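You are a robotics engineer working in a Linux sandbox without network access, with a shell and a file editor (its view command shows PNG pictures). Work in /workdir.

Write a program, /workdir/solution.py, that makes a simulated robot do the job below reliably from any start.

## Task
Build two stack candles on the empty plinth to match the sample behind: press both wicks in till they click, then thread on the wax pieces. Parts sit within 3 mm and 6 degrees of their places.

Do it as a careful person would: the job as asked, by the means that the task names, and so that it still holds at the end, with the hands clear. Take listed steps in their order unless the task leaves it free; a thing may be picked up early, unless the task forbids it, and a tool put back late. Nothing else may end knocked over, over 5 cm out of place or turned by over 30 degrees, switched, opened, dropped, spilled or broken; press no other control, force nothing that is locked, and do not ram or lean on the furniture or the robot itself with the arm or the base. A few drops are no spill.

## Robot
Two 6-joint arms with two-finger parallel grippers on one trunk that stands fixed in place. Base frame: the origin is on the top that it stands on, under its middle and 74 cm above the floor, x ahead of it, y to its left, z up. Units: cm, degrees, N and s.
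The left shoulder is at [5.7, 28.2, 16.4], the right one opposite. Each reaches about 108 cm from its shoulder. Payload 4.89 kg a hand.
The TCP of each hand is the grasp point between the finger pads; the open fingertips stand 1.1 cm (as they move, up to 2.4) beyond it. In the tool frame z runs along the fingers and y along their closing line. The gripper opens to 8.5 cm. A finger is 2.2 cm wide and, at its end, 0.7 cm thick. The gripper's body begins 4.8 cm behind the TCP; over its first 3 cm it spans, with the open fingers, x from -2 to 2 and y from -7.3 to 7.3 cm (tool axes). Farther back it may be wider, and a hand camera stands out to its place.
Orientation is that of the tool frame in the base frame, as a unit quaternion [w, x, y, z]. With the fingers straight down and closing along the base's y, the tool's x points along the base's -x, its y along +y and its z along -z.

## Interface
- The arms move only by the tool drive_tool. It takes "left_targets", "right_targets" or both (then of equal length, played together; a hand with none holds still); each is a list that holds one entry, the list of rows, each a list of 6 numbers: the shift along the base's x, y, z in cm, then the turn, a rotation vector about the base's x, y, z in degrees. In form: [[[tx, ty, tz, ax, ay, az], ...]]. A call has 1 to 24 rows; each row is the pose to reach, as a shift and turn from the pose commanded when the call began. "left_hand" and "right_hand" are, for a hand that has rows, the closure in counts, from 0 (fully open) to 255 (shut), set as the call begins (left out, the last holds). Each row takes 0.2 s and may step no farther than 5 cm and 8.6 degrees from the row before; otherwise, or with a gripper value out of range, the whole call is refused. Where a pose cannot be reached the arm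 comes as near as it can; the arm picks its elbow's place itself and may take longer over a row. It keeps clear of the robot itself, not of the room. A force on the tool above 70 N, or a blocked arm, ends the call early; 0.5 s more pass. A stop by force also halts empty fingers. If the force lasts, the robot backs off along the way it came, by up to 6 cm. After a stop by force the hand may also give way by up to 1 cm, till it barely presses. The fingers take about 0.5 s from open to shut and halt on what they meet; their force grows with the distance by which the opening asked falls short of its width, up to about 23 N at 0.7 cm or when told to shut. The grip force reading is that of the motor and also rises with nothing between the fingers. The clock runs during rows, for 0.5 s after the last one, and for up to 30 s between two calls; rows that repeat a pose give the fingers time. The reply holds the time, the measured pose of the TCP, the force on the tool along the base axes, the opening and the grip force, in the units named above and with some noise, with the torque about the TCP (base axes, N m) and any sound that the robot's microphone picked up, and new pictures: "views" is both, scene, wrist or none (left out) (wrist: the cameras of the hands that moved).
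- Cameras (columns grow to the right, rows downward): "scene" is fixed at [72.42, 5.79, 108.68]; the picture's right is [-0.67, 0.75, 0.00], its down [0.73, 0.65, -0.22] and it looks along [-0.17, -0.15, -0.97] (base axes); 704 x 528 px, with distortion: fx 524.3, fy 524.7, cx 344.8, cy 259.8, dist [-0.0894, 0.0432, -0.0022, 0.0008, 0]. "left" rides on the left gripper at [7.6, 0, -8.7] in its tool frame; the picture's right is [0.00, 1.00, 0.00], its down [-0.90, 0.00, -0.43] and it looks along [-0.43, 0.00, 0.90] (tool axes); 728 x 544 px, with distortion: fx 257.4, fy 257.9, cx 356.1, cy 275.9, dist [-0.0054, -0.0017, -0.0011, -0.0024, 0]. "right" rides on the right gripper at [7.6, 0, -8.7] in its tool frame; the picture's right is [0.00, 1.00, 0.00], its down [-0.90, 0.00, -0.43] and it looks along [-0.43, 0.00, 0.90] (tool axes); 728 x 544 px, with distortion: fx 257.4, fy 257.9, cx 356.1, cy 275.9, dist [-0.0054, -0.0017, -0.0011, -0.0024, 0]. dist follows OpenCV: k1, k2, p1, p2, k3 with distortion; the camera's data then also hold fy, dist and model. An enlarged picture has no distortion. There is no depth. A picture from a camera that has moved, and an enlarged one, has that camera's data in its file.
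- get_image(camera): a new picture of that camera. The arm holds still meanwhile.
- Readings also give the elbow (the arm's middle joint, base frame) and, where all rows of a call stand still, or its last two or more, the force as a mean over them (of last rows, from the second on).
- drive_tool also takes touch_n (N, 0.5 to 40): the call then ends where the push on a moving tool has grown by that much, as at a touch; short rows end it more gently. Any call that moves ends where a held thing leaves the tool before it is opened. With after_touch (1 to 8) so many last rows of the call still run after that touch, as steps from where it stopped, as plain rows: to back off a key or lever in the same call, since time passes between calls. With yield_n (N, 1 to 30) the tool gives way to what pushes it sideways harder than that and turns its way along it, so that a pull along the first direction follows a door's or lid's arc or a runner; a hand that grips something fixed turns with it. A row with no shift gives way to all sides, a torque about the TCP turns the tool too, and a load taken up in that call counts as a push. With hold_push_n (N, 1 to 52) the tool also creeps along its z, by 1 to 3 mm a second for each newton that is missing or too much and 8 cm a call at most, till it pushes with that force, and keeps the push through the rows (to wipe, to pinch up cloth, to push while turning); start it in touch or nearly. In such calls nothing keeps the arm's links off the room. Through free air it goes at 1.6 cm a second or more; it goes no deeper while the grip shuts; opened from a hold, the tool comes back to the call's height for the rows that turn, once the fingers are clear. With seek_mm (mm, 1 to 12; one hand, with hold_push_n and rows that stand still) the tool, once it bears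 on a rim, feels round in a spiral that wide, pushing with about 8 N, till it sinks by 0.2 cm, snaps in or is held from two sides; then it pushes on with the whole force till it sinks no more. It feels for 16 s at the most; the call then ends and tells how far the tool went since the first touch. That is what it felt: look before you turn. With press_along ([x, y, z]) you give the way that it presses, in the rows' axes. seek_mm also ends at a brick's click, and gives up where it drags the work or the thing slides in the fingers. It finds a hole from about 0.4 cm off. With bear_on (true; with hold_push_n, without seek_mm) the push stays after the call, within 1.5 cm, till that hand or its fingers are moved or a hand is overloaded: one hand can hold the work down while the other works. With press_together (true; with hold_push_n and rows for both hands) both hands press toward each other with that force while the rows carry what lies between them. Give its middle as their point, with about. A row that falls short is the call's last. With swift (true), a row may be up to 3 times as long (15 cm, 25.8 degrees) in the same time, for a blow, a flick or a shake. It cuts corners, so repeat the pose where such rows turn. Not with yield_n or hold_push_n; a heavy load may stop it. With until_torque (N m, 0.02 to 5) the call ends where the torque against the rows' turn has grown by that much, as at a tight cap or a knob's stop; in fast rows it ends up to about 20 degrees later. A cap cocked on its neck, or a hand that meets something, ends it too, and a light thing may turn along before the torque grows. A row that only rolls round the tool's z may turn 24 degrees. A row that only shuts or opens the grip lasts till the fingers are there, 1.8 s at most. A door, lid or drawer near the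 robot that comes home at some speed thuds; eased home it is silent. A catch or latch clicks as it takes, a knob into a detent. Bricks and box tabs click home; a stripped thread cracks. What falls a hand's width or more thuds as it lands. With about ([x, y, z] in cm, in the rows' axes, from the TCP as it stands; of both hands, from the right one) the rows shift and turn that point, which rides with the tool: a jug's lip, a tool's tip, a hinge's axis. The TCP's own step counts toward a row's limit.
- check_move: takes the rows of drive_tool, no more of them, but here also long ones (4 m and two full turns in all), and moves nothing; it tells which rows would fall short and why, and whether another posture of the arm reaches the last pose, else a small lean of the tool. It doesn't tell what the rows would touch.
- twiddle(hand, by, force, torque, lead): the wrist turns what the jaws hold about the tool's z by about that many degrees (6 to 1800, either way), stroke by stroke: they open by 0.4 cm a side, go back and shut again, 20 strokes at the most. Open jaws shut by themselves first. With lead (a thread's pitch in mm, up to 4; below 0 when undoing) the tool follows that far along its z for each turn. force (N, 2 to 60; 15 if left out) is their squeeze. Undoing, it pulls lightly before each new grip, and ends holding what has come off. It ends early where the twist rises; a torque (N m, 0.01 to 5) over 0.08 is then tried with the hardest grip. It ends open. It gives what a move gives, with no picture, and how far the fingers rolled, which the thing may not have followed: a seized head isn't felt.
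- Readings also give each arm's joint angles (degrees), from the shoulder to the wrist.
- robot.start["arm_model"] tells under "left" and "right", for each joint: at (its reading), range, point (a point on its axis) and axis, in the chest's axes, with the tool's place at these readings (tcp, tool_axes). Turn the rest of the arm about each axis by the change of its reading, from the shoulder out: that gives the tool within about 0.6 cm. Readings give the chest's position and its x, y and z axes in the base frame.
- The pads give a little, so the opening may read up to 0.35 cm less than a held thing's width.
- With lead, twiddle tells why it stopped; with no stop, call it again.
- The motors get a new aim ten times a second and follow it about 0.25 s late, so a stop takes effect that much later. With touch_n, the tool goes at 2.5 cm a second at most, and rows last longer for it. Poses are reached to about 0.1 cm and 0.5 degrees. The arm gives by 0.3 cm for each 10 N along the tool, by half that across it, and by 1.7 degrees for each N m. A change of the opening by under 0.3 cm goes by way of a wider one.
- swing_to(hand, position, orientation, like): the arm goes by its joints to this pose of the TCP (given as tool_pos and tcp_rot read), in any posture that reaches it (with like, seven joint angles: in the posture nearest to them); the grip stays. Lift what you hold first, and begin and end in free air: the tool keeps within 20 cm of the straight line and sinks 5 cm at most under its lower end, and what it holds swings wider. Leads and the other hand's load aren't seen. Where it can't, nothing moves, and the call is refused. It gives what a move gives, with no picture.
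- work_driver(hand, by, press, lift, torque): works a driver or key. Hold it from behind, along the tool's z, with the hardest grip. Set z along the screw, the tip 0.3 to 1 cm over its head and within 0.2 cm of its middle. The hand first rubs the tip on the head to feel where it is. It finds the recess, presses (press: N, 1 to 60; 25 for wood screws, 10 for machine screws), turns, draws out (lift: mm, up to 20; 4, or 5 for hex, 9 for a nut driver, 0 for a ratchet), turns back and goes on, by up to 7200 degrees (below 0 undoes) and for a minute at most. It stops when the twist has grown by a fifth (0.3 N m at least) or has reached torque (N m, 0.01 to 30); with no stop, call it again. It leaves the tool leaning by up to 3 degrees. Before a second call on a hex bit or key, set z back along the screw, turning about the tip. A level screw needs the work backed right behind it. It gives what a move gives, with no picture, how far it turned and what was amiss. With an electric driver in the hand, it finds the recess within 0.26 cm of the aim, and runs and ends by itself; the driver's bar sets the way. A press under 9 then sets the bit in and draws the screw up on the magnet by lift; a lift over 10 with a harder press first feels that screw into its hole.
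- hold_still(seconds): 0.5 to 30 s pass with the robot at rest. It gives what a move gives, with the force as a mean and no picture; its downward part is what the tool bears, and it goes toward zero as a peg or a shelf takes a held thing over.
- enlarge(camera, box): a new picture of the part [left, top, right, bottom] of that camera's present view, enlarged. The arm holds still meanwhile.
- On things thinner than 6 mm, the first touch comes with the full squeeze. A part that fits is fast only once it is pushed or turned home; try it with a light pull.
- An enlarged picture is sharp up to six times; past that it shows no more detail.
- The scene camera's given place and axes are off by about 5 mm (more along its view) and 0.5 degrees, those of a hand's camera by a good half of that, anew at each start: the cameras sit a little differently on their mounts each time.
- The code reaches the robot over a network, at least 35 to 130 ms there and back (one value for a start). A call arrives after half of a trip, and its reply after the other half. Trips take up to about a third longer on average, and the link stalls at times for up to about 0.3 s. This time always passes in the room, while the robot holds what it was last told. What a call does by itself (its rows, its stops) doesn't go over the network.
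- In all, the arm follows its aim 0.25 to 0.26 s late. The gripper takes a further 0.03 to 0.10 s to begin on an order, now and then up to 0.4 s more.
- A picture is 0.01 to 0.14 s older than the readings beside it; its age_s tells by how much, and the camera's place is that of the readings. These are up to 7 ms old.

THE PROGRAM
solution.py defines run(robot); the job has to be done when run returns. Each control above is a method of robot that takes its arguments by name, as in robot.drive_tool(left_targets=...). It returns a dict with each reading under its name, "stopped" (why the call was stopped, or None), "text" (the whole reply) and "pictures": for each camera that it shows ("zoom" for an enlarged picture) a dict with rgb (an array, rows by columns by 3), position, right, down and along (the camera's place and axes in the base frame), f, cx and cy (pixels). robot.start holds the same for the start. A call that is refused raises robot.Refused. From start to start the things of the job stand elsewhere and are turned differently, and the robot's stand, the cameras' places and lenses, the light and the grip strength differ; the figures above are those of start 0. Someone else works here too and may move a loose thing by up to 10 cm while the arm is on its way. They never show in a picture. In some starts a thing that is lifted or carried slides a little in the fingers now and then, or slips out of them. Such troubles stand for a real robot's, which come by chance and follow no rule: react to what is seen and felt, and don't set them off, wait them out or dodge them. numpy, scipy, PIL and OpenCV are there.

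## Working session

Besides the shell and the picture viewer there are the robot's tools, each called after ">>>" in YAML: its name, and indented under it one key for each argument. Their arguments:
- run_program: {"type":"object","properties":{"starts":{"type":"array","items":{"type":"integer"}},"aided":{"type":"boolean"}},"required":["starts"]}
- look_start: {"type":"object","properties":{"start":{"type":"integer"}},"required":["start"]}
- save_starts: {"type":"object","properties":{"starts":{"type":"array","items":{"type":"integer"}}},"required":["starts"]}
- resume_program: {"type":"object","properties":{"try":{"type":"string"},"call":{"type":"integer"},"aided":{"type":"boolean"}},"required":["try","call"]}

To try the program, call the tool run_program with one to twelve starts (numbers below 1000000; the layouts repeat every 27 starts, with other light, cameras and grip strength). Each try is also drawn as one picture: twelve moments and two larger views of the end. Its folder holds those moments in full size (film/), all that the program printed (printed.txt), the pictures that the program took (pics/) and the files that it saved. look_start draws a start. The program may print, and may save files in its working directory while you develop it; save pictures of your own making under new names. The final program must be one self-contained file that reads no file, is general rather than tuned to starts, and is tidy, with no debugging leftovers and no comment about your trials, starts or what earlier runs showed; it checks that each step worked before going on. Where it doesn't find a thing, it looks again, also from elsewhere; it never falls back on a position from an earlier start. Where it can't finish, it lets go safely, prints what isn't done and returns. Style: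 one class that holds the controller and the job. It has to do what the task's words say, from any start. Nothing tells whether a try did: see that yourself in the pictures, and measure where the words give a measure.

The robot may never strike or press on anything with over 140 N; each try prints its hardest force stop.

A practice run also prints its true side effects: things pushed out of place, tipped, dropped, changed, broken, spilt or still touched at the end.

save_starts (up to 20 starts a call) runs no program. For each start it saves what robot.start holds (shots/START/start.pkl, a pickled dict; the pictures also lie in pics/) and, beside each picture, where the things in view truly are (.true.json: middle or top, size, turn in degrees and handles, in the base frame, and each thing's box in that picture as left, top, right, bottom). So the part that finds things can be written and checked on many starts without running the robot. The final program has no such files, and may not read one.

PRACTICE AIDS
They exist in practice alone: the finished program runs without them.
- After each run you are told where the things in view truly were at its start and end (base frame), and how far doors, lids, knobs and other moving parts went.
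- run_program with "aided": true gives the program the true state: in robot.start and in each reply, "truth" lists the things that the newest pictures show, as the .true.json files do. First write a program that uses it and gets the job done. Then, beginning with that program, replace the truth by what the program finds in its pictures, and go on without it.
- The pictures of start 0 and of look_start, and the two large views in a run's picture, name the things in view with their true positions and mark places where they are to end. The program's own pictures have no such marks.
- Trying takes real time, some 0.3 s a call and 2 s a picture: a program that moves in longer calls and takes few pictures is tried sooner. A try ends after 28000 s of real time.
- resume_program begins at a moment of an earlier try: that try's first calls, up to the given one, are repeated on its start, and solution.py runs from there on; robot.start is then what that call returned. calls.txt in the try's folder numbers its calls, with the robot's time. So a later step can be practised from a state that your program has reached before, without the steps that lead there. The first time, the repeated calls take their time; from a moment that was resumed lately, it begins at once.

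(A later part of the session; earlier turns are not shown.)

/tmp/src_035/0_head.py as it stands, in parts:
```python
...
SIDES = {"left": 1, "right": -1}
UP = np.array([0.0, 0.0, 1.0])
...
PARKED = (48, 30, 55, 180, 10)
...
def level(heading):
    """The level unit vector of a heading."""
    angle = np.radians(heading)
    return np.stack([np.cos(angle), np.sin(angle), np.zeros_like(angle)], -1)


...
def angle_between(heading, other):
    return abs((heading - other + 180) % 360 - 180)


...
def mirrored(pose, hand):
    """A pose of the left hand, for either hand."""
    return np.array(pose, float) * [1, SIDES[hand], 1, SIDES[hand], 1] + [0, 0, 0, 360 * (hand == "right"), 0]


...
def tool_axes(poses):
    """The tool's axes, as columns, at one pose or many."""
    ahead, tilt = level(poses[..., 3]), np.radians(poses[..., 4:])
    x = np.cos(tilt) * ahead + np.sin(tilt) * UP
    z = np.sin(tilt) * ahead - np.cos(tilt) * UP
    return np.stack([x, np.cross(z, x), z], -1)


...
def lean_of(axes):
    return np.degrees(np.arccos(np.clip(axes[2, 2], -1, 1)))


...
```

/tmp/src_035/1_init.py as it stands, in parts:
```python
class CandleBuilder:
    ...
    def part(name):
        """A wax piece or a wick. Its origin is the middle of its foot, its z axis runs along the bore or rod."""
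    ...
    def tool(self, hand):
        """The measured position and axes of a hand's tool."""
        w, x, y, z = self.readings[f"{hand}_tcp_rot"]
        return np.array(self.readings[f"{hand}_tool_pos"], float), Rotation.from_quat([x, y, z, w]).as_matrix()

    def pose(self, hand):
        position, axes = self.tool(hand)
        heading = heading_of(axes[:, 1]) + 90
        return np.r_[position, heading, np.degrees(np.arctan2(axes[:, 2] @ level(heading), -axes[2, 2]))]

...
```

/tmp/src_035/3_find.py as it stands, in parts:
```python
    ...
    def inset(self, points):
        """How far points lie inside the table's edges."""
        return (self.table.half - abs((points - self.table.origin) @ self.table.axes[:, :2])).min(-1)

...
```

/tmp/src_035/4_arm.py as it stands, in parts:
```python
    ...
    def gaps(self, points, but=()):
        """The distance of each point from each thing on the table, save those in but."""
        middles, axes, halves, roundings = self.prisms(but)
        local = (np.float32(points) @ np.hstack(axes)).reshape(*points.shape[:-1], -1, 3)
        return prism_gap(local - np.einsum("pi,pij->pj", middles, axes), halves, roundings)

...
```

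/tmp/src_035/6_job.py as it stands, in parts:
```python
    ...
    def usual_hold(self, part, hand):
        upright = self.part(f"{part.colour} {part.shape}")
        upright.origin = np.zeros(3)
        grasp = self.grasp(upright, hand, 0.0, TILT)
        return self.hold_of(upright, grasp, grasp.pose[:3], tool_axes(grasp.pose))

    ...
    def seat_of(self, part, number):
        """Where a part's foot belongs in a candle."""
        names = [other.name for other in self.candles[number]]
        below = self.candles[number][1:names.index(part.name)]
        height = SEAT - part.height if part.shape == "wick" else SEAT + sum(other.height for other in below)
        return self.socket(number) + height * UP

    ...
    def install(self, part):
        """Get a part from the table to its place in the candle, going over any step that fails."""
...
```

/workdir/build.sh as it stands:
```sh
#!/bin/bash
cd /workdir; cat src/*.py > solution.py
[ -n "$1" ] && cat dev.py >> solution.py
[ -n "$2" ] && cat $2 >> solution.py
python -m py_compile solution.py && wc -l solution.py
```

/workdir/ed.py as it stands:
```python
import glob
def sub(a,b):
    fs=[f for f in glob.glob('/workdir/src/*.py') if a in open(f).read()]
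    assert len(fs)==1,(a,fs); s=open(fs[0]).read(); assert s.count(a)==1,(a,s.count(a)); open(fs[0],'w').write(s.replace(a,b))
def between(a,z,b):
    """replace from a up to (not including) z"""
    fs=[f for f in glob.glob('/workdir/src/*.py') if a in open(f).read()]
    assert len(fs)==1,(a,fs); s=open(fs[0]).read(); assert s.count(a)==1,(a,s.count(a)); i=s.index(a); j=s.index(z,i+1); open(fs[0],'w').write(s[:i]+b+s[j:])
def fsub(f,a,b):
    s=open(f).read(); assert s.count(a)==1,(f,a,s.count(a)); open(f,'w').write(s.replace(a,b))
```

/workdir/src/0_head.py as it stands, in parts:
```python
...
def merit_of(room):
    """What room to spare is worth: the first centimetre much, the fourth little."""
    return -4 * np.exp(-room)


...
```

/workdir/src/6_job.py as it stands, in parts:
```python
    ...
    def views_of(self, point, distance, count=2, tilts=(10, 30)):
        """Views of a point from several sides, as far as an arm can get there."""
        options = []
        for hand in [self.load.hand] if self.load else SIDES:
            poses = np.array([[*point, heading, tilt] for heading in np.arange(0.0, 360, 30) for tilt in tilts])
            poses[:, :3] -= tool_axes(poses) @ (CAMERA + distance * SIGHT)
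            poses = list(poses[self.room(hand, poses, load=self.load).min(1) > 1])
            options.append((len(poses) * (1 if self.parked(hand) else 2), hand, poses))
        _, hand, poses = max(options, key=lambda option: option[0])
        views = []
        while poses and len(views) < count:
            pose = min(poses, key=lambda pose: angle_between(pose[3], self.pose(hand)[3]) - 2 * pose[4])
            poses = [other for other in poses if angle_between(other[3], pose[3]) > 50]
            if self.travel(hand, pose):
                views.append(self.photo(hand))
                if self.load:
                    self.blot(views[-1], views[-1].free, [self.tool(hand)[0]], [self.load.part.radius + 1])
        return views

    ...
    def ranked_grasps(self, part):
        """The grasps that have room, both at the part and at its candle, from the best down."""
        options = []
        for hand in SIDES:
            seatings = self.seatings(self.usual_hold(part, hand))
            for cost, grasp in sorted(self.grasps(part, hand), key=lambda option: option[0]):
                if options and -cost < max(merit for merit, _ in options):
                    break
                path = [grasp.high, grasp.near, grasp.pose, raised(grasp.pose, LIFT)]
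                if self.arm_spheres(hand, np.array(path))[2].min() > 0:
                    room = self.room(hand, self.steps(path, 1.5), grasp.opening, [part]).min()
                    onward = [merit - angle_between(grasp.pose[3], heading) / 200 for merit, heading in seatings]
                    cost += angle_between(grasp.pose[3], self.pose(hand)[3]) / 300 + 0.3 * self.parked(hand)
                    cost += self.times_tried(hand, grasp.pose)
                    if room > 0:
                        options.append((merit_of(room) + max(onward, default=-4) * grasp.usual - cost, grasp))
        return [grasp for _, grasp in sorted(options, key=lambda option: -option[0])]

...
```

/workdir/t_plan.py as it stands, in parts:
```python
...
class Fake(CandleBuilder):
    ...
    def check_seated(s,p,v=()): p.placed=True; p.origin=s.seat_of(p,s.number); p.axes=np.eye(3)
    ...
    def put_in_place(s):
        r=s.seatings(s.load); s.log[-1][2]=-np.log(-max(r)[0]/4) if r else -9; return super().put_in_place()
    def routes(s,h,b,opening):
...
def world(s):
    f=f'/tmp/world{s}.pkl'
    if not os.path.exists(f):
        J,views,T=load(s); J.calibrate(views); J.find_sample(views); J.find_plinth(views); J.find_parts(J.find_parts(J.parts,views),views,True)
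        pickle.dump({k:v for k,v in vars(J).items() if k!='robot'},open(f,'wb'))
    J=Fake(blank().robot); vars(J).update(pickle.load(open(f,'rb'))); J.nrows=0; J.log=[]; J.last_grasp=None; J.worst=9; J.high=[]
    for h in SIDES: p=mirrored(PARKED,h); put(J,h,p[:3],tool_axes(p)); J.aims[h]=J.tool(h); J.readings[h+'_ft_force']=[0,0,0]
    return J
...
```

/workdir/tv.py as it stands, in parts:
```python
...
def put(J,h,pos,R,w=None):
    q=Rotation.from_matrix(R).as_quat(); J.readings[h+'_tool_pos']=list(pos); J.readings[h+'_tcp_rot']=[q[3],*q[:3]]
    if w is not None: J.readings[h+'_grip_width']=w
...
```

>>> run_program:
  starts: [111,113,116,118,122,123]
  aided: true

```text
start 111: the program ran to its end; ended at 484 s after 366 calls; force stops 0; side effects: none; picture: runs/035_start111/film.png
truly, at the start (base frame, cm): candle plinth middle [31.6, -14.1, 1.0], turned 108.0 degrees; green wax disc middle [44.3, -65.5, 0.8], turned 166.0 degrees; pink wax ball middle [28.2, 5.2, 1.7], turned -140.0 degrees; yellow wax spindle middle [41.8, 4.8, 1.2], turned -64.0 degrees; purple wax drum middle [46.6, -22.9, 1.4], turned -13.0 degrees; orange wax cone middle [46.9, -16.7, 1.4], turned 94.0 degrees; cream wax dome middle [52.7, -13.5, 1.0], turned 163.0 degrees; orange wax drum middle [39.3, -14.8, 1.4], turned -30.0 degrees; pink wax spindle middle [40.5, -42.9, 1.2], turned 100.0 degrees; blue wax disc middle [52.4, 21.7, 0.8], turned 66.0 degrees; green wax cone middle [18.3, -7.1, 1.4], turned -103.0 degrees; yellow wax ball middle [40.5, -22.9, 1.7], turned 9.0 degrees; purple wax dome middle [46.4, 14.0, 1.0], turned 80.0 degrees; brass footed wick middle [43.3, -4.6, 9.1], turned 67.0 degrees
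truly, at the end (base frame, cm): candle plinth middle [31.6, -14.1, 1.0], turned 107.0 degrees; green wax disc middle [33.2, -18.9, 3.7], turned 175.0 degrees; pink wax ball middle [33.2, -18.8, 6.2], turned 178.0 degrees; yellow wax spindle middle [33.2, -18.9, 9.1], turned -72.0 degrees; purple wax drum middle [33.2, -18.9, 11.7], turned -1.0 degrees; orange wax cone middle [33.2, -18.8, 14.5], turned 73.0 degrees; cream wax dome middle [33.2, -18.8, 16.9], turned 157.0 degrees; orange wax drum middle [30.1, -9.3, 4.3], turned -17.0 degrees; pink wax spindle middle [30.1, -9.4, 6.9], turned 105.0 degrees; blue wax disc middle [30.2, -9.2, 8.9], turned 96.0 degrees; green wax cone middle [30.2, -9.3, 11.1], turned -165.0 degrees; yellow wax ball middle [30.2, -9.3, 14.2], turned 70.0 degrees; purple wax dome middle [30.1, -9.4, 16.9], turned 143.0 degrees; brass footed wick middle [33.1, -18.9, 10.3], turned 39.0 degrees; brass footed wick middle [30.1, -9.3, 10.3], turned 82.0 degrees
Candle 1: done
Candle 2: done
|s.|s.|.t|.t|.t|.t|.t|.t|D.S.t|.|.|.|.|. 366 calls 484 s 777 real

start 113: the program ran to its end; ended at 490 s after 352 calls; force stops 0; side effects: none; picture: runs/035_start113/film.png
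truly, at the start (base frame, cm): candle plinth middle [21.3, -13.2, 1.0], turned -6.0 degrees; green wax disc middle [49.4, -20.7, 0.8], turned 176.0 degrees; pink wax ball middle [41.7, 10.1, 1.7], turned 56.0 degrees; yellow wax spindle middle [50.9, 9.1, 1.2], turned -133.0 degrees; purple wax drum middle [46.4, -36.1, 1.4], turned -153.0 degrees; orange wax cone middle [23.4, 25.6, 1.4], turned -21.0 degrees; cream wax dome middle [39.2, -40.9, 1.0], turned 155.0 degrees; orange wax drum middle [14.7, 3.4, 1.4], turned -162.0 degrees; pink wax spindle middle [50.1, -43.6, 1.2], turned 111.0 degrees; blue wax disc middle [51.7, 25.2, 0.8], turned -74.0 degrees; green wax cone middle [51.7, -6.0, 1.4], turned -115.0 degrees; yellow wax ball middle [35.7, -49.4, 1.7], turned -28.0 degrees; purple wax dome middle [38.9, 27.7, 1.0], turned -145.0 degrees; brass footed wick middle [42.1, -21.7, 9.1], turned 103.0 degrees; brass footed wick middle [41.2, -6.0, 9.1], turned 36.0 degrees
truly, at the end (base frame, cm): candle plinth middle [21.3, -13.2, 1.0], turned -6.0 degrees; green wax disc middle [26.3, -13.6, 3.7], turned -178.0 degrees; pink wax ball middle [26.3, -13.6, 6.2], turned 38.0 degrees; yellow wax spindle middle [26.3, -13.6, 9.1], turned -139.0 degrees; purple wax drum middle [26.3, -13.6, 11.7], turned -145.0 degrees; orange wax cone middle [26.4, -13.7, 14.5], turned -13.0 degrees; cream wax dome middle [26.3, -13.7, 16.9], turned 146.0 degrees; orange wax drum middle [16.3, -12.7, 4.3], turned -148.0 degrees; pink wax spindle middle [16.3, -12.7, 6.9], turned -148.0 degrees; blue wax disc middle [16.3, -12.6, 8.9], turned 56.0 degrees; green wax cone middle [16.3, -12.6, 11.1], turned -130.0 degrees; yellow wax ball middle [16.3, -12.7, 14.2], turned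 7.0 degrees; purple wax dome middle [16.4, -12.6, 16.9], turned -59.0 degrees; brass footed wick middle [16.3, -12.6, 10.3], turned 87.0 degrees; brass footed wick middle [26.3, -13.7, 10.3], turned 35.0 degrees
Candle 1: done
Candle 2: done
|s.|s.|.t|.t|.t|.t|.t|.t|.|.|.|.|.|. 352 calls 490 s 758 real

start 116: the program ran to its end; ended at 543 s after 391 calls; force stops 0; side effects: none; picture: runs/035_start116/film.png
truly, at the start (base frame, cm): candle plinth middle [32.0, 1.0, 1.0], turned 90.0 degrees; green wax disc middle [35.8, -31.3, 0.8], turned 118.0 degrees; pink wax ball middle [53.5, 40.6, 1.7], turned -93.0 degrees; yellow wax spindle middle [23.9, 22.7, 1.2], turned -43.0 degrees; purple wax drum middle [50.2, -6.9, 1.4], turned -93.0 degrees; orange wax cone middle [48.8, 22.1, 1.4], turned -40.0 degrees; cream wax dome middle [55.1, -40.8, 1.0], turned -154.0 degrees; orange wax drum middle [23.8, 4.0, 1.4], turned 86.0 degrees; pink wax spindle middle [50.7, -23.9, 1.2], turned 3.0 degrees; blue wax disc middle [54.5, 30.3, 0.8], turned 158.0 degrees; green wax cone middle [50.8, 1.1, 1.4], turned -175.0 degrees; yellow wax ball middle [43.5, -14.0, 1.7], turned -44.0 degrees; purple wax dome middle [43.4, -6.5, 1.0], turned 156.0 degrees; brass footed wick middle [35.2, -17.4, 9.1], turned 126.0 degrees; brass footed wick middle [47.5, 8.2, 9.1], turned -171.0 degrees
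truly, at the end (base frame, cm): candle plinth middle [32.0, 1.0, 1.0], turned 90.0 degrees; green wax disc middle [32.0, -4.0, 3.7], turned 126.0 degrees; pink wax ball middle [31.9, -4.0, 6.2], turned -86.0 degrees; yellow wax spindle middle [32.0, -4.0, 9.1], turned 16.0 degrees; purple wax drum middle [32.0, -4.0, 11.7], turned -127.0 degrees; orange wax cone middle [32.0, -4.1, 14.5], turned -55.0 degrees; cream wax dome middle [32.1, -4.0, 16.9], turned -159.0 degrees; orange wax drum middle [32.1, 6.0, 4.3], turned 131.0 degrees; pink wax spindle middle [31.9, 6.0, 6.9], turned -11.0 degrees; blue wax disc middle [32.1, 6.0, 8.9], turned 149.0 degrees; green wax cone middle [32.0, 6.0, 11.1], turned -176.0 degrees; yellow wax ball middle [32.1, 6.0, 14.2], turned -33.0 degrees; purple wax dome middle [32.1, 6.0, 16.9], turned 149.0 degrees; brass footed wick middle [32.0, -4.0, 10.3], turned 140.0 degrees; brass footed wick middle [32.0, 6.0, 10.3], turned -171.0 degrees
Candle 1: done
Candle 2: done
|s.|s.|SD.S.t|.t|MM.t|.t|.t|.t|.t|.t|.|.|.|. 391 calls 543 s 836 real

start 118: the program ran to its end; ended at 495 s after 377 calls; force stops 0; side effects: none; picture: runs/035_start118/film.png
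truly, at the start (base frame, cm): candle plinth middle [26.7, -10.6, 1.0], turned 94.0 degrees; green wax disc middle [51.4, -41.6, 0.8], turned -102.0 degrees; pink wax ball middle [18.1, 17.0, 1.7], turned 166.0 degrees; yellow wax spindle middle [43.3, 6.0, 1.2], turned 32.0 degrees; purple wax drum middle [32.1, -29.7, 1.4], turned -85.0 degrees; orange wax cone middle [40.3, -14.5, 1.4], turned -13.0 degrees; cream wax dome middle [51.1, -7.1, 1.0], turned -51.0 degrees; orange wax drum middle [40.4, -27.3, 1.4], turned 43.0 degrees; pink wax spindle middle [32.3, -37.3, 1.2], turned -44.0 degrees; blue wax disc middle [41.3, 33.5, 0.8], turned -31.0 degrees; green wax cone middle [52.4, 1.0, 1.4], turned 71.0 degrees; yellow wax ball middle [34.5, -6.4, 1.7], turned 169.0 degrees; purple wax dome middle [45.0, 15.1, 1.0], turned 128.0 degrees; brass footed wick middle [21.6, -36.0, 9.1], turned 113.0 degrees; brass footed wick middle [31.6, 6.5, 9.1], turned 92.0 degrees
truly, at the end (base frame, cm): candle plinth middle [26.6, -10.6, 1.0], turned 94.0 degrees; green wax disc middle [27.0, -15.6, 3.7], turned -163.0 degrees; pink wax ball middle [27.1, -15.6, 6.2], turned 171.0 degrees; yellow wax spindle middle [26.9, -15.5, 9.1], turned 44.0 degrees; purple wax drum middle [27.0, -15.6, 11.7], turned -110.0 degrees; orange wax cone middle [27.0, -15.6, 14.5], turned -8.0 degrees; cream wax dome middle [27.1, -15.6, 16.9], turned -58.0 degrees; orange wax drum middle [26.3, -5.6, 4.3], turned 42.0 degrees; pink wax spindle middle [26.3, -5.6, 6.9], turned -35.0 degrees; blue wax disc middle [26.3, -5.6, 8.9], turned 7.0 degrees; green wax cone middle [26.4, -5.6, 11.1], turned 88.0 degrees; yellow wax ball middle [26.4, -5.5, 14.2], turned 161.0 degrees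; purple wax dome middle [26.3, -5.6, 16.9], turned 122.0 degrees; brass footed wick middle [27.0, -15.6, 10.3], turned 113.0 degrees; brass footed wick middle [26.3, -5.6, 10.3], turned 60.0 degrees
Trouble with the green cone: stopped in row 12 (left hand): the held thing left the tool; the commanded pose is now the measured one
The green cone slipped out of the fingers.
Candle 1: done
Candle 2: done
|s.|s.|.|.t|.t|.t|.t|MM.t|tXS.t|.t|.|.|.|. 377 calls 495 s 782 real

start 122: the program ran to its end; ended at 511 s after 379 calls; force stops 0; side effects: none; picture: runs/035_start122/film.png
truly, at the start (base frame, cm): candle plinth middle [43.3, 8.1, 1.0], turned 101.0 degrees; green wax disc middle [58.5, -1.3, 0.8], turned 133.0 degrees; pink wax ball middle [57.5, 41.8, 1.7], turned -60.0 degrees; yellow wax spindle middle [53.8, 27.1, 1.2], turned 84.0 degrees; purple wax drum middle [48.5, -25.5, 1.4], turned -91.0 degrees; orange wax cone middle [16.5, 38.3, 1.4], turned -14.0 degrees; cream wax dome middle [51.5, 18.1, 1.0], turned -82.0 degrees; orange wax drum middle [54.9, 35.3, 1.4], turned 178.0 degrees; pink wax spindle middle [55.3, 12.5, 1.2], turned -27.0 degrees; blue wax disc middle [31.8, 32.2, 0.8], turned 141.0 degrees; green wax cone middle [43.6, -5.7, 1.4], turned 130.0 degrees; yellow wax ball middle [51.5, 3.3, 1.7], turned -17.0 degrees; purple wax dome middle [57.2, 19.4, 1.0], turned 58.0 degrees; brass footed wick middle [36.3, -11.1, 9.1], turned 99.0 degrees; brass footed wick middle [38.6, 32.1, 9.1], turned -84.0 degrees
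truly, at the end (base frame, cm): candle plinth middle [43.3, 8.1, 1.0], turned 101.0 degrees; green wax disc middle [44.3, 3.3, 3.7], turned 150.0 degrees; pink wax ball middle [44.4, 3.3, 6.2], turned -79.0 degrees; yellow wax spindle middle [44.4, 3.2, 9.1], turned 74.0 degrees; purple wax drum middle [44.3, 3.3, 11.7], turned -116.0 degrees; orange wax cone middle [44.4, 3.2, 14.5], turned -16.0 degrees; cream wax dome middle [44.3, 3.1, 16.9], turned -95.0 degrees; orange wax drum middle [42.3, 13.1, 4.3], turned -132.0 degrees; pink wax spindle middle [42.3, 13.0, 6.9], turned 13.0 degrees; blue wax disc middle [42.3, 13.0, 8.9], turned 98.0 degrees; green wax cone middle [42.3, 13.1, 11.1], turned -130.0 degrees; yellow wax ball middle [42.3, 13.1, 14.2], turned -20.0 degrees; purple wax dome middle [42.4, 13.0, 16.9], turned 52.0 degrees; brass footed wick middle [42.4, 13.1, 10.3], turned 143.0 degrees; brass footed wick middle [44.3, 3.2, 10.3], turned -113.0 degrees
The pink ball slipped out of the fingers.
Trouble with the orange cone: the arm fell short of its aim
Candle 1: done
Candle 2: done
|s.|s.|.t|M.t|S.t|.t|.t|.|.|.t|.|ccccc.|.|S. 379 calls 511 s 811 real

start 123: the program ran to its end; ended at 510 s after 365 calls; force stops 0; side effects: none; picture: runs/035_start123/film.png
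truly, at the start (base frame, cm): candle plinth middle [26.7, -17.9, 1.0], turned 74.0 degrees; green wax disc middle [45.6, -42.0, 0.8], turned -132.0 degrees; pink wax ball middle [26.8, 0.6, 1.7], turned -25.0 degrees; yellow wax spindle middle [50.5, 0.7, 1.2], turned 126.0 degrees; purple wax drum middle [55.4, -53.7, 1.4], turned -25.0 degrees; orange wax cone middle [38.4, -7.9, 1.4], turned -128.0 degrees; cream wax dome middle [44.8, -23.5, 1.0], turned 93.0 degrees; orange wax drum middle [36.0, -24.3, 1.4], turned 64.0 degrees; pink wax spindle middle [45.4, -32.7, 1.2], turned -3.0 degrees; blue wax disc middle [43.1, 16.8, 0.8], turned -14.0 degrees; green wax cone middle [48.0, -11.2, 1.4], turned -31.0 degrees; yellow wax ball middle [40.8, -53.5, 1.7], turned 52.0 degrees; purple wax dome middle [35.8, 15.5, 1.0], turned 150.0 degrees; brass footed wick middle [20.8, -33.9, 9.1], turned 108.0 degrees; brass footed wick middle [36.9, 5.6, 9.1], turned 78.0 degrees; finished sample middle [19.2, 3.4, 12.2], turned 91.0 degrees
truly, at the end (base frame, cm): candle plinth middle [26.7, -17.9, 1.0], turned 74.0 degrees; green wax disc middle [25.4, -22.7, 3.7], turned -120.0 degrees; pink wax ball middle [25.3, -22.6, 6.2], turned -47.0 degrees; yellow wax spindle middle [25.4, -22.7, 9.1], turned 135.0 degrees; purple wax drum middle [25.3, -22.7, 11.7], turned -38.0 degrees; orange wax cone middle [25.4, -22.8, 14.5], turned -174.0 degrees; cream wax dome middle [25.4, -22.7, 16.9], turned 87.0 degrees; orange wax drum middle [28.0, -13.0, 4.3], turned 48.0 degrees; pink wax spindle middle [28.0, -13.0, 6.9], turned -7.0 degrees; blue wax disc middle [28.1, -13.0, 8.9], turned 0.0 degrees; green wax cone middle [28.1, -13.0, 11.1], turned -36.0 degrees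; yellow wax ball middle [28.0, -13.1, 14.2], turned 47.0 degrees; purple wax dome middle [28.1, -13.0, 16.9], turned 144.0 degrees; brass footed wick middle [28.0, -13.0, 10.3], turned 108.0 degrees; brass footed wick middle [25.3, -22.7, 10.3], turned 78.0 degrees
The yellow ball slipped out of the fingers.
Candle 1: done
Candle 2: done
|s.|s.|.t|.t|.t|.t|.t|.t|.t|.t|MMS.|.|.|. 365 calls 510 s 818 real
```

View /workdir/runs/035_start113/film.png

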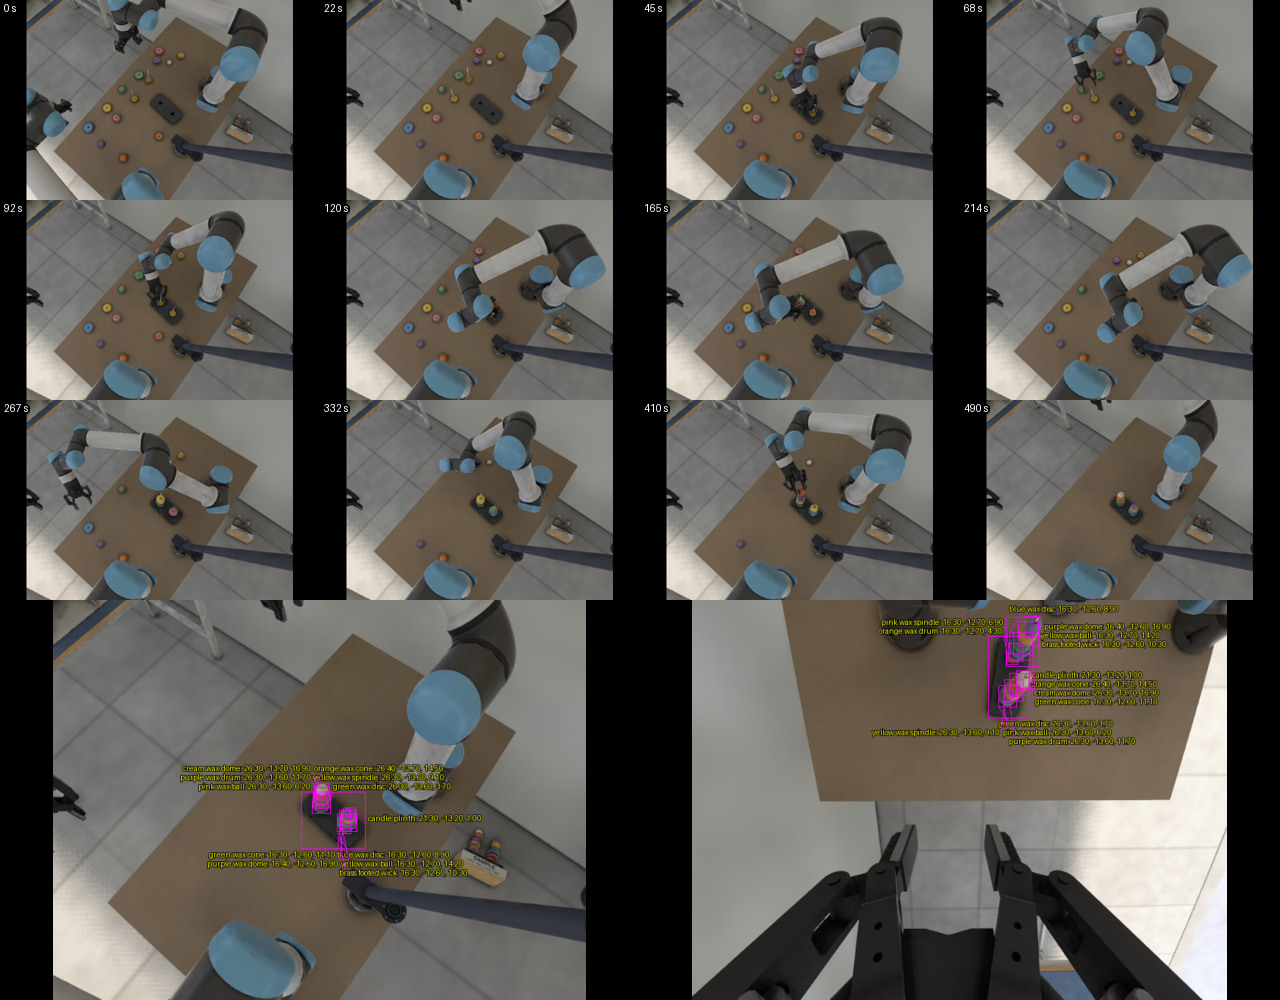

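```bash
cd /workdir; grep -A22 "== orange cone" runs/035_start122/log.txt | cut -c1-210; echo; sed -n '/== green disc/,/== orange drum/p;/== orange drum/,/== pink ball/p' runs/035_start116/log.txt | head -22| cut -c1-180; echo; grep -A10 "== green cone" runs/035_start111/log.txt | cut -c1-180; grep -A8 "== green cone" runs/035_start118/log.txt | cut -c1-180
```

```text
[278|383] == orange cone 0
[278|383]  grasp [16.6 38.2  0. ] left True [165.  50.] room 1.4
[282|389]  look True moved [ 0.1 -0.  -0. ] err [ 0.18 -0.07 -0.  ] tilt 0.0/0
[286|396]    check left hand would fall short: row 1 (row 1: the arm would meet the robot's body; short by 20.3 cm and 0.0 degrees; another posture of the arm reaches th
[287|396]    check left hand would fall short: row 1, 2 (row 1: the arm would meet the robot's body; short by 13.2 cm and 0.0 degrees; another posture of the arm reaches
[288|396]    check left hand would fall short: row 1, 2 (row 1: the arm would meet the robot's body; short by 13.2 cm and 0.0 degrees; another posture of the arm reaches
[289|396]    check left hand would fall short: row 1, 2 (row 1: the arm would meet the robot's body; short by 13.2 cm and 0.0 degrees; another posture of the arm reaches
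[290|396]    check left hand would fall short: row 1, 2 (row 1: the arm would meet the robot's body; short by 13.2 cm and 0.0 degrees; another posture of the arm reaches
[296|406]  hold True d [ 0.09 -0.05 -0.19] lean [-0.2  0.5] o 0.31 h 0.80 r 0.00 w 4.2 err [ 0.21 -0.04 -0.01] tilt 0.6/1
[296|406]  target [44.45  3.22 19.3 ] off [ 0.03 -0.05] lean 0.0 h 0.00 r 0.92 heading 165 [([44.3, 3.2, 10.3], 0)]
[298|409]  align 1 [-0.01 -0.01] [45.33  2.95 23.32] lean 0.4
[299|411]    touch 2.5 False [45.32, 2.98, 21.76] [-0.5, 0.5, 0.7] 4.2
[299|411]  let go at [ 0.01 -0.03  5.89]
[302|414]  seated True 0 err [0.03 0.07 0.  ] tilt 0.0/0
[302|414] == purple dome 1
[302|414]  grasp [57.3 19.4 -0. ] left True [195.  50.] room 3.4
[306|419]  look True moved [0.15 0.04 0.  ] err [ 0.3  0.  -0. ] tilt 0.0/0
[314|430]  hold True d [ 0.09  0.05 -0.07] lean [-0.1 -0.5] o 0.87 h 0.74 r 0.00 w 3.06 err [ 0.21  0.05 -0.09] tilt 0.6/0
[314|430]  target [42.57 13.06 19.3 ] off [ 0.09 -0.02] lean 0.0 h 0.00 r 0.69 heading 195 [([42.4, 13.1, 10.3], 0)]
[316|433]  align 1 [ 0.02 -0.01] [43.61 13.36 23.45] lean 0.2
[317|435]    touch 2.5 False [43.61, 13.34, 21.9] [-0.8, 0.3, -0.3] 3.06
[317|435]  let go at [ 0.11 -0.05  3.25]
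[320|438]  seated True 0 err [ 0.08  0.08 -0.  ] tilt 0.0/0

[79|97] == orange drum 1
[79|97]  grasp [23.9  4.   0. ] right True [270.  50.] room 0.0
[83|112]  look True moved [-0.33  0.09 -0.  ] err [-0.2   0.09  0.  ] tilt 0.0/0
[84|116]    touch 6 True [23.5, 5.71, 3.14] [-2.0, 0.7, 0.4] 5.37
[85|118]  search [23.6  4.1  0. ]
[100|135]  found [23.7  4.1 -0. ] err [-0.12  0.11 -0.  ] tilt 0.0/0
[100|135]  grasp [23.7  4.1 -0. ] left False [180.   1.] room 1.1
[107|150]  look True moved [ 0.37 -0.18  0.  ] err [ 0.26 -0.07  0.  ] tilt 0.0/0
[110|156]  set down
[114|167]    touch 2 True [44.84, 10.08, 3.23] [0.1, -0.3, 1.0] 3.76
[114|167]  let go at [12.83  4.01 -2.88]
[116|169]  search [44.9 10.   0. ]
[131|187]  found [44.8  9.6 -0. ] err [ 0.13 -0.33 -0.  ] tilt 0.0/0
[131|187]  grasp [44.8  9.6 -0. ] left True [210.  50.] room 2.5
[135|196]  look True moved [0.06 0.31 0.  ] err [ 0.19 -0.02 -0.  ] tilt 0.0/0
[143|208]  hold True d [ 0.02  0.06 -0.01] lean [ 0.  -0.1] o 0.41 h 0.67 r 0.00 w 3.74 err [ 0.11 -0.03 -0.02] tilt 0.3/0
[143|208]  target [32.08  5.95 19.3 ] off [-0.01 -0.07] lean 0.0 h 0.00 r 0.91 heading 210 [([32.0, 6.0, 10.3], 0)]
[146|212]  align 2 [0.02 0.01] [32.89  6.48 23.26] lean 0.3
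[147|213]    touch 2.5 False [32.86, 6.48, 21.73] [-0.1, 0.7, -0.5] 3.74
[147|213]  let go at [-1.000e-02 -6.000e-02  1.618e+01]
[148|215]    heard thud
[150|216]  seated True 0 err [-0.01  0.02 -0.  ] tilt 0.0/0

[204|267] == green cone 1
[204|267]  grasp [18.4 -7.2  0. ] left False [240.  62.] room 0.1
[208|273]  look True moved [-0.    0.16 -0.  ] err [ 0.08  0.06 -0.  ] tilt 0.0/0
[211|279]  set down
[214|288]    touch 2 True [46.27, -0.03, 2.3] [-0.1, 0.2, 1.2] 4.42
[214|288]  let go at [14.69  9.31 -9.68]
[216|290]  search [45. -0.  0.]
[231|307]  found [45.  0. -0.] err [ 0.14  0.03 -0.  ] tilt 0.0/0
[231|307]  grasp [45.  0. -0.] left True [195.  50.] room 4.1
[234|311]  look True moved [-0.02 -0.01  0.  ] err [ 0.12  0.02 -0.  ] tilt 0.0/0
[242|322]  hold True d [ 0.07 -0.1  -0.01] lean [ 0.1 -0.2] o 0.57 h 0.83 r 0.00 w 4.23 err [ 0.16  0.16 -0.01] tilt 0.5/1
[219|291] == green cone 1
[219|291]  grasp [52.2  1.1 -0. ] left True [225.  50.] room 3.9
[223|297]  look True moved [0.18 0.11 0.  ] err [ 0.02  0.16 -0.  ] tilt 0.0/0
[228|307]    heard thud
[228|307]    STOPPED stopped in row 12 (left hand): the held thing left the tool; the commanded pose is now the measured one
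[229|308]  search [31.8  7.5 13.6]
[245|326]  found [39.7  5.2 -0. ] err [ 0.14 -0.05 -0.  ] tilt 0.0/0
[245|326]  grasp [39.7  5.2 -0. ] left True [195.  50.] room 2.9
[249|331]  look True moved [-0.05  0.09  0.  ] err [ 0.09  0.04 -0.  ] tilt 0.0/0
```

```bash
cd /workdir && python - <<'EOF'
from ed import *
sub('return -4 * np.exp(-room)','return -6 * np.exp(-1.2 * room)')
fsub('t_plan.py','-np.log(-max(r)[0]/4)','-np.log(-max(r)[0]/6)/1.2')
EOF
export OMP_NUM_THREADS=1 OPENBLAS_NUM_THREADS=1; (python t_plan.py "range(27,41)" > /tmp/p1.txt 2>&1 &) ; timeout 570 python t_plan.py "range(41,54)" > /tmp/p2.txt 2>&1; sleep 25; cat /tmp/p1.txt /tmp/p2.txt | uniq | cut -c1-85 | head -40; sed -n '/def descend/,/def put_in_place/p' src/6_job.py
```

```text
0 ok rrrrrrrllrrrrr grasp [1.8 2.  2.4] seat [3.5 3.7 3.7] route 0.3 carry rows <13: 
1 ok rrrlrrrrrrrrrr grasp [2.  2.5 3.2] seat [3.7 3.7 4.2] route 1.0 carry rows <13: 
2 ok lrrrrrrrrrrrll grasp [2. 2. 2.] seat [2.7 3.7 3.7] route 2.1 carry rows <13: 221
3 ok rrrrrrrllrrrrr grasp [0.  0.3 0.9] seat [1.8 2.4 3.7] route -0.5 carry rows <13:
4 ok lrrrllllrrrrrr grasp [1.8 1.8 2.5] seat [3.3 3.7 3.7] route 1.1 carry rows <13: 
5 ok llrrrrlrrrrrrr grasp [1.7 2.  2.2] seat [2.8 2.8 2.9] route 0.0 carry rows <13: 
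6 ok rrlrrrrrrrrrlr grasp [1.3 1.6 1.7] seat [2.9 3.5 3.7] route 2.5 carry rows <13: 
7 ok rlLLLLLLLLLRRRRrrlLLLLLLLLLLLrllllllll grasp [1.2 1.9 2.4] seat [0.5 0.5 0.8] ro
8 ok lrLlrlllllllllr grasp [0.9 1.8 1.9] seat [3.1 3.5 3.6] route 1.0 carry rows <13:
9 ok llrllrrrrrrrrr grasp [1.2 1.9 2.3] seat [2.7 3.7 3.7] route 1.6 carry rows <13: 
10 ok rrlllrllllllll grasp [1.1 1.2 1.5] seat [2.4 2.6 2.8] route 0.1 carry rows <13:
14 ok llrlllllllllll grasp [0.7 1.  1.2] seat [2.1 2.5 2.6] route 0.5 carry rows <13:
15 ok lrrrrrrrrrrrrr grasp [0.4 1.9 2.3] seat [2.7 2.9 2.9] route -0.6 carry rows <13
16 ok lrrrrrrlllrrrr grasp [1.3 1.4 1.8] seat [2.9 3.  3.5] route 1.3 carry rows <13:
17 ok lrrrlllllrrrrr grasp [2.4 2.6 2.9] seat [3.2 3.3 3.7] route 0.5 carry rows <13:
18 ok rlllllllllllll grasp [1.9 2.3 2.6] seat [3.2 3.3 3.3] route 0.1 carry rows <13:
19 ok rlllllllllllll grasp [0.5 1.3 2.3] seat [1.7 1.8 2.2] route 1.9 carry rows <13:
20 ok rrrrrrrrlrrrrr grasp [1.  1.7 2.5] seat [3.2 3.7 3.7] route 0.9 carry rows <13:
21 ok lrlllllllrrrrr grasp [1.2 2.1 2.2] seat [2.6 3.  3.2] route 0.2 carry rows <13:
22 ok llllllllllllll grasp [1.4 1.9 2.5] seat [2.4 2.5 2.8] route 2.0 carry rows <13:
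23 ok lllrrrrlrrrrrr grasp [1.1 2.3 2.4] seat [1.8 2.9 3.7] route 1.0 carry rows <13:
24 ok rrrllrrrrrrrrr grasp [0.9 1.9 2.3] seat [3.7 3.7 4. ] route 0.3 carry rows <13:
25 ok rrrrrrrrrrrrrr grasp [1.4 2.7 2.7] seat [2.  2.1 3. ] route 1.5 carry rows <13:
26 ok rrrrrrrrrrrrrr grasp [1.6 2.  2.9] seat [3.7 3.7 4.5] route 2.2 carry rows <13:
    def descend(self, load, seated):
        """Bring the aligned part down to where it can be let go. Returns whether it got there.

        A gripped piece can lever a clicked wick loose, so it is only set on the tip and left to slide down.
        Where the wick has yet to click, the part is taken all the way to its seat and pressed.
        """
        hand, height = load.hand, seated[2]
        if load.part.shape == "wick":
            self.clicked[self.number] = False
        if self.clicked[self.number]:
            if self.lower(hand, height + WICK_TOP - ENTRY - self.seat_of(load.part, self.number)[2], 0.3, touch_n=2.5):
                return False
        if self.clicked[self.number]:
            return True
        if not self.lower(hand, height + 1, 0.8, touch_n=4):
            self.lower(hand, height - 0.6, 0.07, touch_n=2.5)
            self.press(hand)
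        return self.pose(hand)[2] < height + 0.5

    def put_in_place(self):
```

```bash
cd /workdir && pkill -f t_plan.py; python - <<'EOF'
from ed import *
sub('''        options = []
        for hand in SIDES:
            seatings = self.seatings(self.usual_hold(part, hand))
            for cost, grasp in sorted(''','''        options, seatings = [], {hand: self.seatings(self.usual_hold(part, hand)) for hand in SIDES}
        best, _ = max(sum(seatings.values(), []), default=(0, 0))
        for hand in SIDES:
            for cost, grasp in sorted(''')
sub('''                    onward = [merit - angle_between(grasp.pose[3], heading) / 200 for merit, heading in seatings]
''','''                    onward = [merit - best - angle_between(grasp.pose[3], way) / 200 for merit, way in seatings[hand]]
''')
EOF
awk 'length>120' src/*.py
export OMP_NUM_THREADS=1 OPENBLAS_NUM_THREADS=1; (python t_plan.py "range(27,40)" > /tmp/p1.txt 2>&1 &) ; timeout 570 python t_plan.py "range(40,54)" > /tmp/p2.txt 2>&1; sleep 15; cat /tmp/p1.txt /tmp/p2.txt | uniq | cut -c1-85 | head -40
```

```text
0 ok rrrrrrrllrrrrr grasp [1.8 2.  2.4] seat [3.5 3.7 3.7] route 0.3 carry rows <13: 
1 ok rrrlrrrrrrrrrr grasp [2.  2.5 3.2] seat [3.7 3.7 4.2] route 1.0 carry rows <13: 
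2 ok lrrrrrrrrrrrll grasp [2. 2. 2.] seat [2.7 3.7 3.7] route 2.1 carry rows <13: 221
3 ok rrrrrrrllrrrrr grasp [0.  0.3 0.9] seat [1.8 2.4 3.7] route -0.5 carry rows <13:
4 ok lrrrllllrrrrrr grasp [1.8 1.8 2.5] seat [3.3 3.7 3.7] route 1.1 carry rows <13: 
5 ok llrrrrlrrrrrrr grasp [1.7 2.  2.2] seat [2.8 2.8 2.9] route 0.0 carry rows <13: 
6 ok rrlrrrrrrrrrlr grasp [1.3 1.6 1.7] seat [2.9 3.5 3.7] route 2.5 carry rows <13: 
7 ok rllrllllllllll grasp [1.2 1.9 2.4] seat [0.5 0.5 0.8] route 1.2 carry rows <13: 
8 ok lrLlrlllllllllr grasp [0.9 1.8 1.9] seat [3.1 3.5 3.6] route 1.0 carry rows <13:
9 ok llrllrrrrrrrrr grasp [1.2 1.9 2.3] seat [2.7 3.7 3.7] route 1.6 carry rows <13: 
10 ok rrlllrllllllll grasp [1.1 1.2 1.5] seat [2.4 2.6 2.8] route 0.1 carry rows <13:
11 ok rrrrrrrrrrrrrr grasp [0.8 1.5 2. ] seat [2.2 2.2 2.6] route 1.2 carry rows <13:
12 ok lllllllllrrrrr grasp [1.3 1.3 1.6] seat [3.4 3.4 3.7] route 1.7 carry rows <13:
13 ok llrllrllllllrr grasp [1.4 1.6 2. ] seat [3.5 3.7 3.7] route 2.2 carry rows <13:
14 ok llrlllllllllll grasp [0.7 1.  1.2] seat [2.1 2.5 2.6] route 0.5 carry rows <13:
15 ok lrrrrrrrrrrrrr grasp [0.4 1.9 2.3] seat [2.7 2.9 2.9] route -0.6 carry rows <13
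16 ok lrrrrrrlllrrrr grasp [1.3 1.4 1.8] seat [2.9 3.  3.5] route 1.3 carry rows <13:
17 ok lrrrlllllrrrrr grasp [2.4 2.6 2.9] seat [3.2 3.3 3.7] route 0.5 carry rows <13:
18 ok rlllllllllllll grasp [1.9 2.3 2.6] seat [3.2 3.3 3.3] route 0.1 carry rows <13:
19 ok rlllllllllllll grasp [0.5 1.3 2.3] seat [1.7 1.8 2.2] route 1.9 carry rows <13:
20 ok rrrrrrrrlrrrrr grasp [1.  1.7 2.5] seat [3.2 3.7 3.7] route 0.9 carry rows <13:
21 ok lrlllllllrrrrr grasp [1.2 2.1 2.2] seat [2.6 3.  3.2] route 0.2 carry rows <13:
22 ok llllllllllllll grasp [1.4 1.9 2.5] seat [2.4 2.5 2.8] route 2.0 carry rows <13:
23 ok lllrrrrlrrrrrr grasp [1.1 2.3 2.4] seat [1.8 2.9 3.7] route 1.0 carry rows <13:
24 ok rrrllrrrrrrrrr grasp [0.9 1.9 2.3] seat [3.7 3.7 4. ] route 0.3 carry rows <13:
25 ok rrrrrrrrrrrrrr grasp [1.4 2.7 2.7] seat [2.  2.1 3. ] route 1.5 carry rows <13:
26 ok rrrrrrrrrrrrrr grasp [1.6 2.  2.9] seat [3.7 3.7 4.5] route 2.2 carry rows <13:
```

```bash
cd /workdir; cat > t_stress.py <<'EOF'
from t_plan import *
import io,contextlib
for s in eval(sys.argv[1]):
  for rep in range(int(sys.argv[2])):
    J=world(s); rng=np.random.default_rng(1000*s+rep); t0=time.time()
    steps=[(part, number) for number, candle in enumerate(J.candles) for part in candle]; msg=''
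    for part,J.number in sorted(steps,key=lambda st:J.seat_of(*st)[2]):
        if lean_of(part.axes)<1:
            for _ in range(50):
                o=part.origin+rng.uniform(4,10)*level(rng.uniform(0,360))
                if J.inset(o)>4 and J.gaps(o+UP,[part]).min()>part.radius+float(sys.argv[3]): part.origin=o; break
        o=part.origin.copy(); g=J.gaps(o+UP,[part]).min()-part.radius; n=len(J.log); out=io.StringIO()
        try:
            with contextlib.redirect_stdout(out): J.install(part)
        except (RuntimeError,AssertionError) as e: out.write(str(e))
        if not part.placed or len(J.log)-n>2:
            msg+=f' [{part.name} {o[:2].round(1)} gap {g:.1f} placed {part.placed} {"".join(l[0] for l in J.log[n:])} {out.getvalue()[-50:].strip()}]'
            J.load=None; J.check_seated(part); J.clicked[J.number]=True
            for h in SIDES: p=mirrored(PARKED,h); put(J,h,p[:3],tool_axes(p)); J.aims[h]=J.tool(h)
    print(s-27,rep,''.join(l[0] for l in J.log),msg,flush=True)
EOF
export OMP_NUM_THREADS=1 OPENBLAS_NUM_THREADS=1; (timeout 560 python t_stress.py "range(27,40)" 3 1.0 > /tmp/p1.txt 2>&1 &) ; timeout 560 python t_stress.py "range(40,54)" 3 1.0 > /tmp/p2.txt 2>&1; sleep 10; cat /tmp/p1.txt /tmp/p2.txt | wc -l;  cat /tmp/p1.txt /tmp/p2.txt | grep '\[' | cut -c1-300; cat /tmp/p1.txt /tmp/p2.txt | cut -d' ' -f3 | tr -cd 'LR' | wc -c
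```

```text
81
10 2 rlrrrllllllll  [wick [ 14.9 -32.1] gap 1.8 placed False  no grasp]
23 0 rLrllrrlrrrrrr  [wick [ 9.7 -7.5] gap 1.5 placed False  no grasp]
11
```

```bash
cd /workdir && ./build.sh && awk 'length>120' solution.py; grep -n "truth\|open(\|pickle\|Dev\b" solution.py; md5sum solution.py; cp -r src /tmp/src_036
```

```text
1335 solution.py
fbd99d3dcab8c92c733bc1b4399b8e2f  solution.py
```

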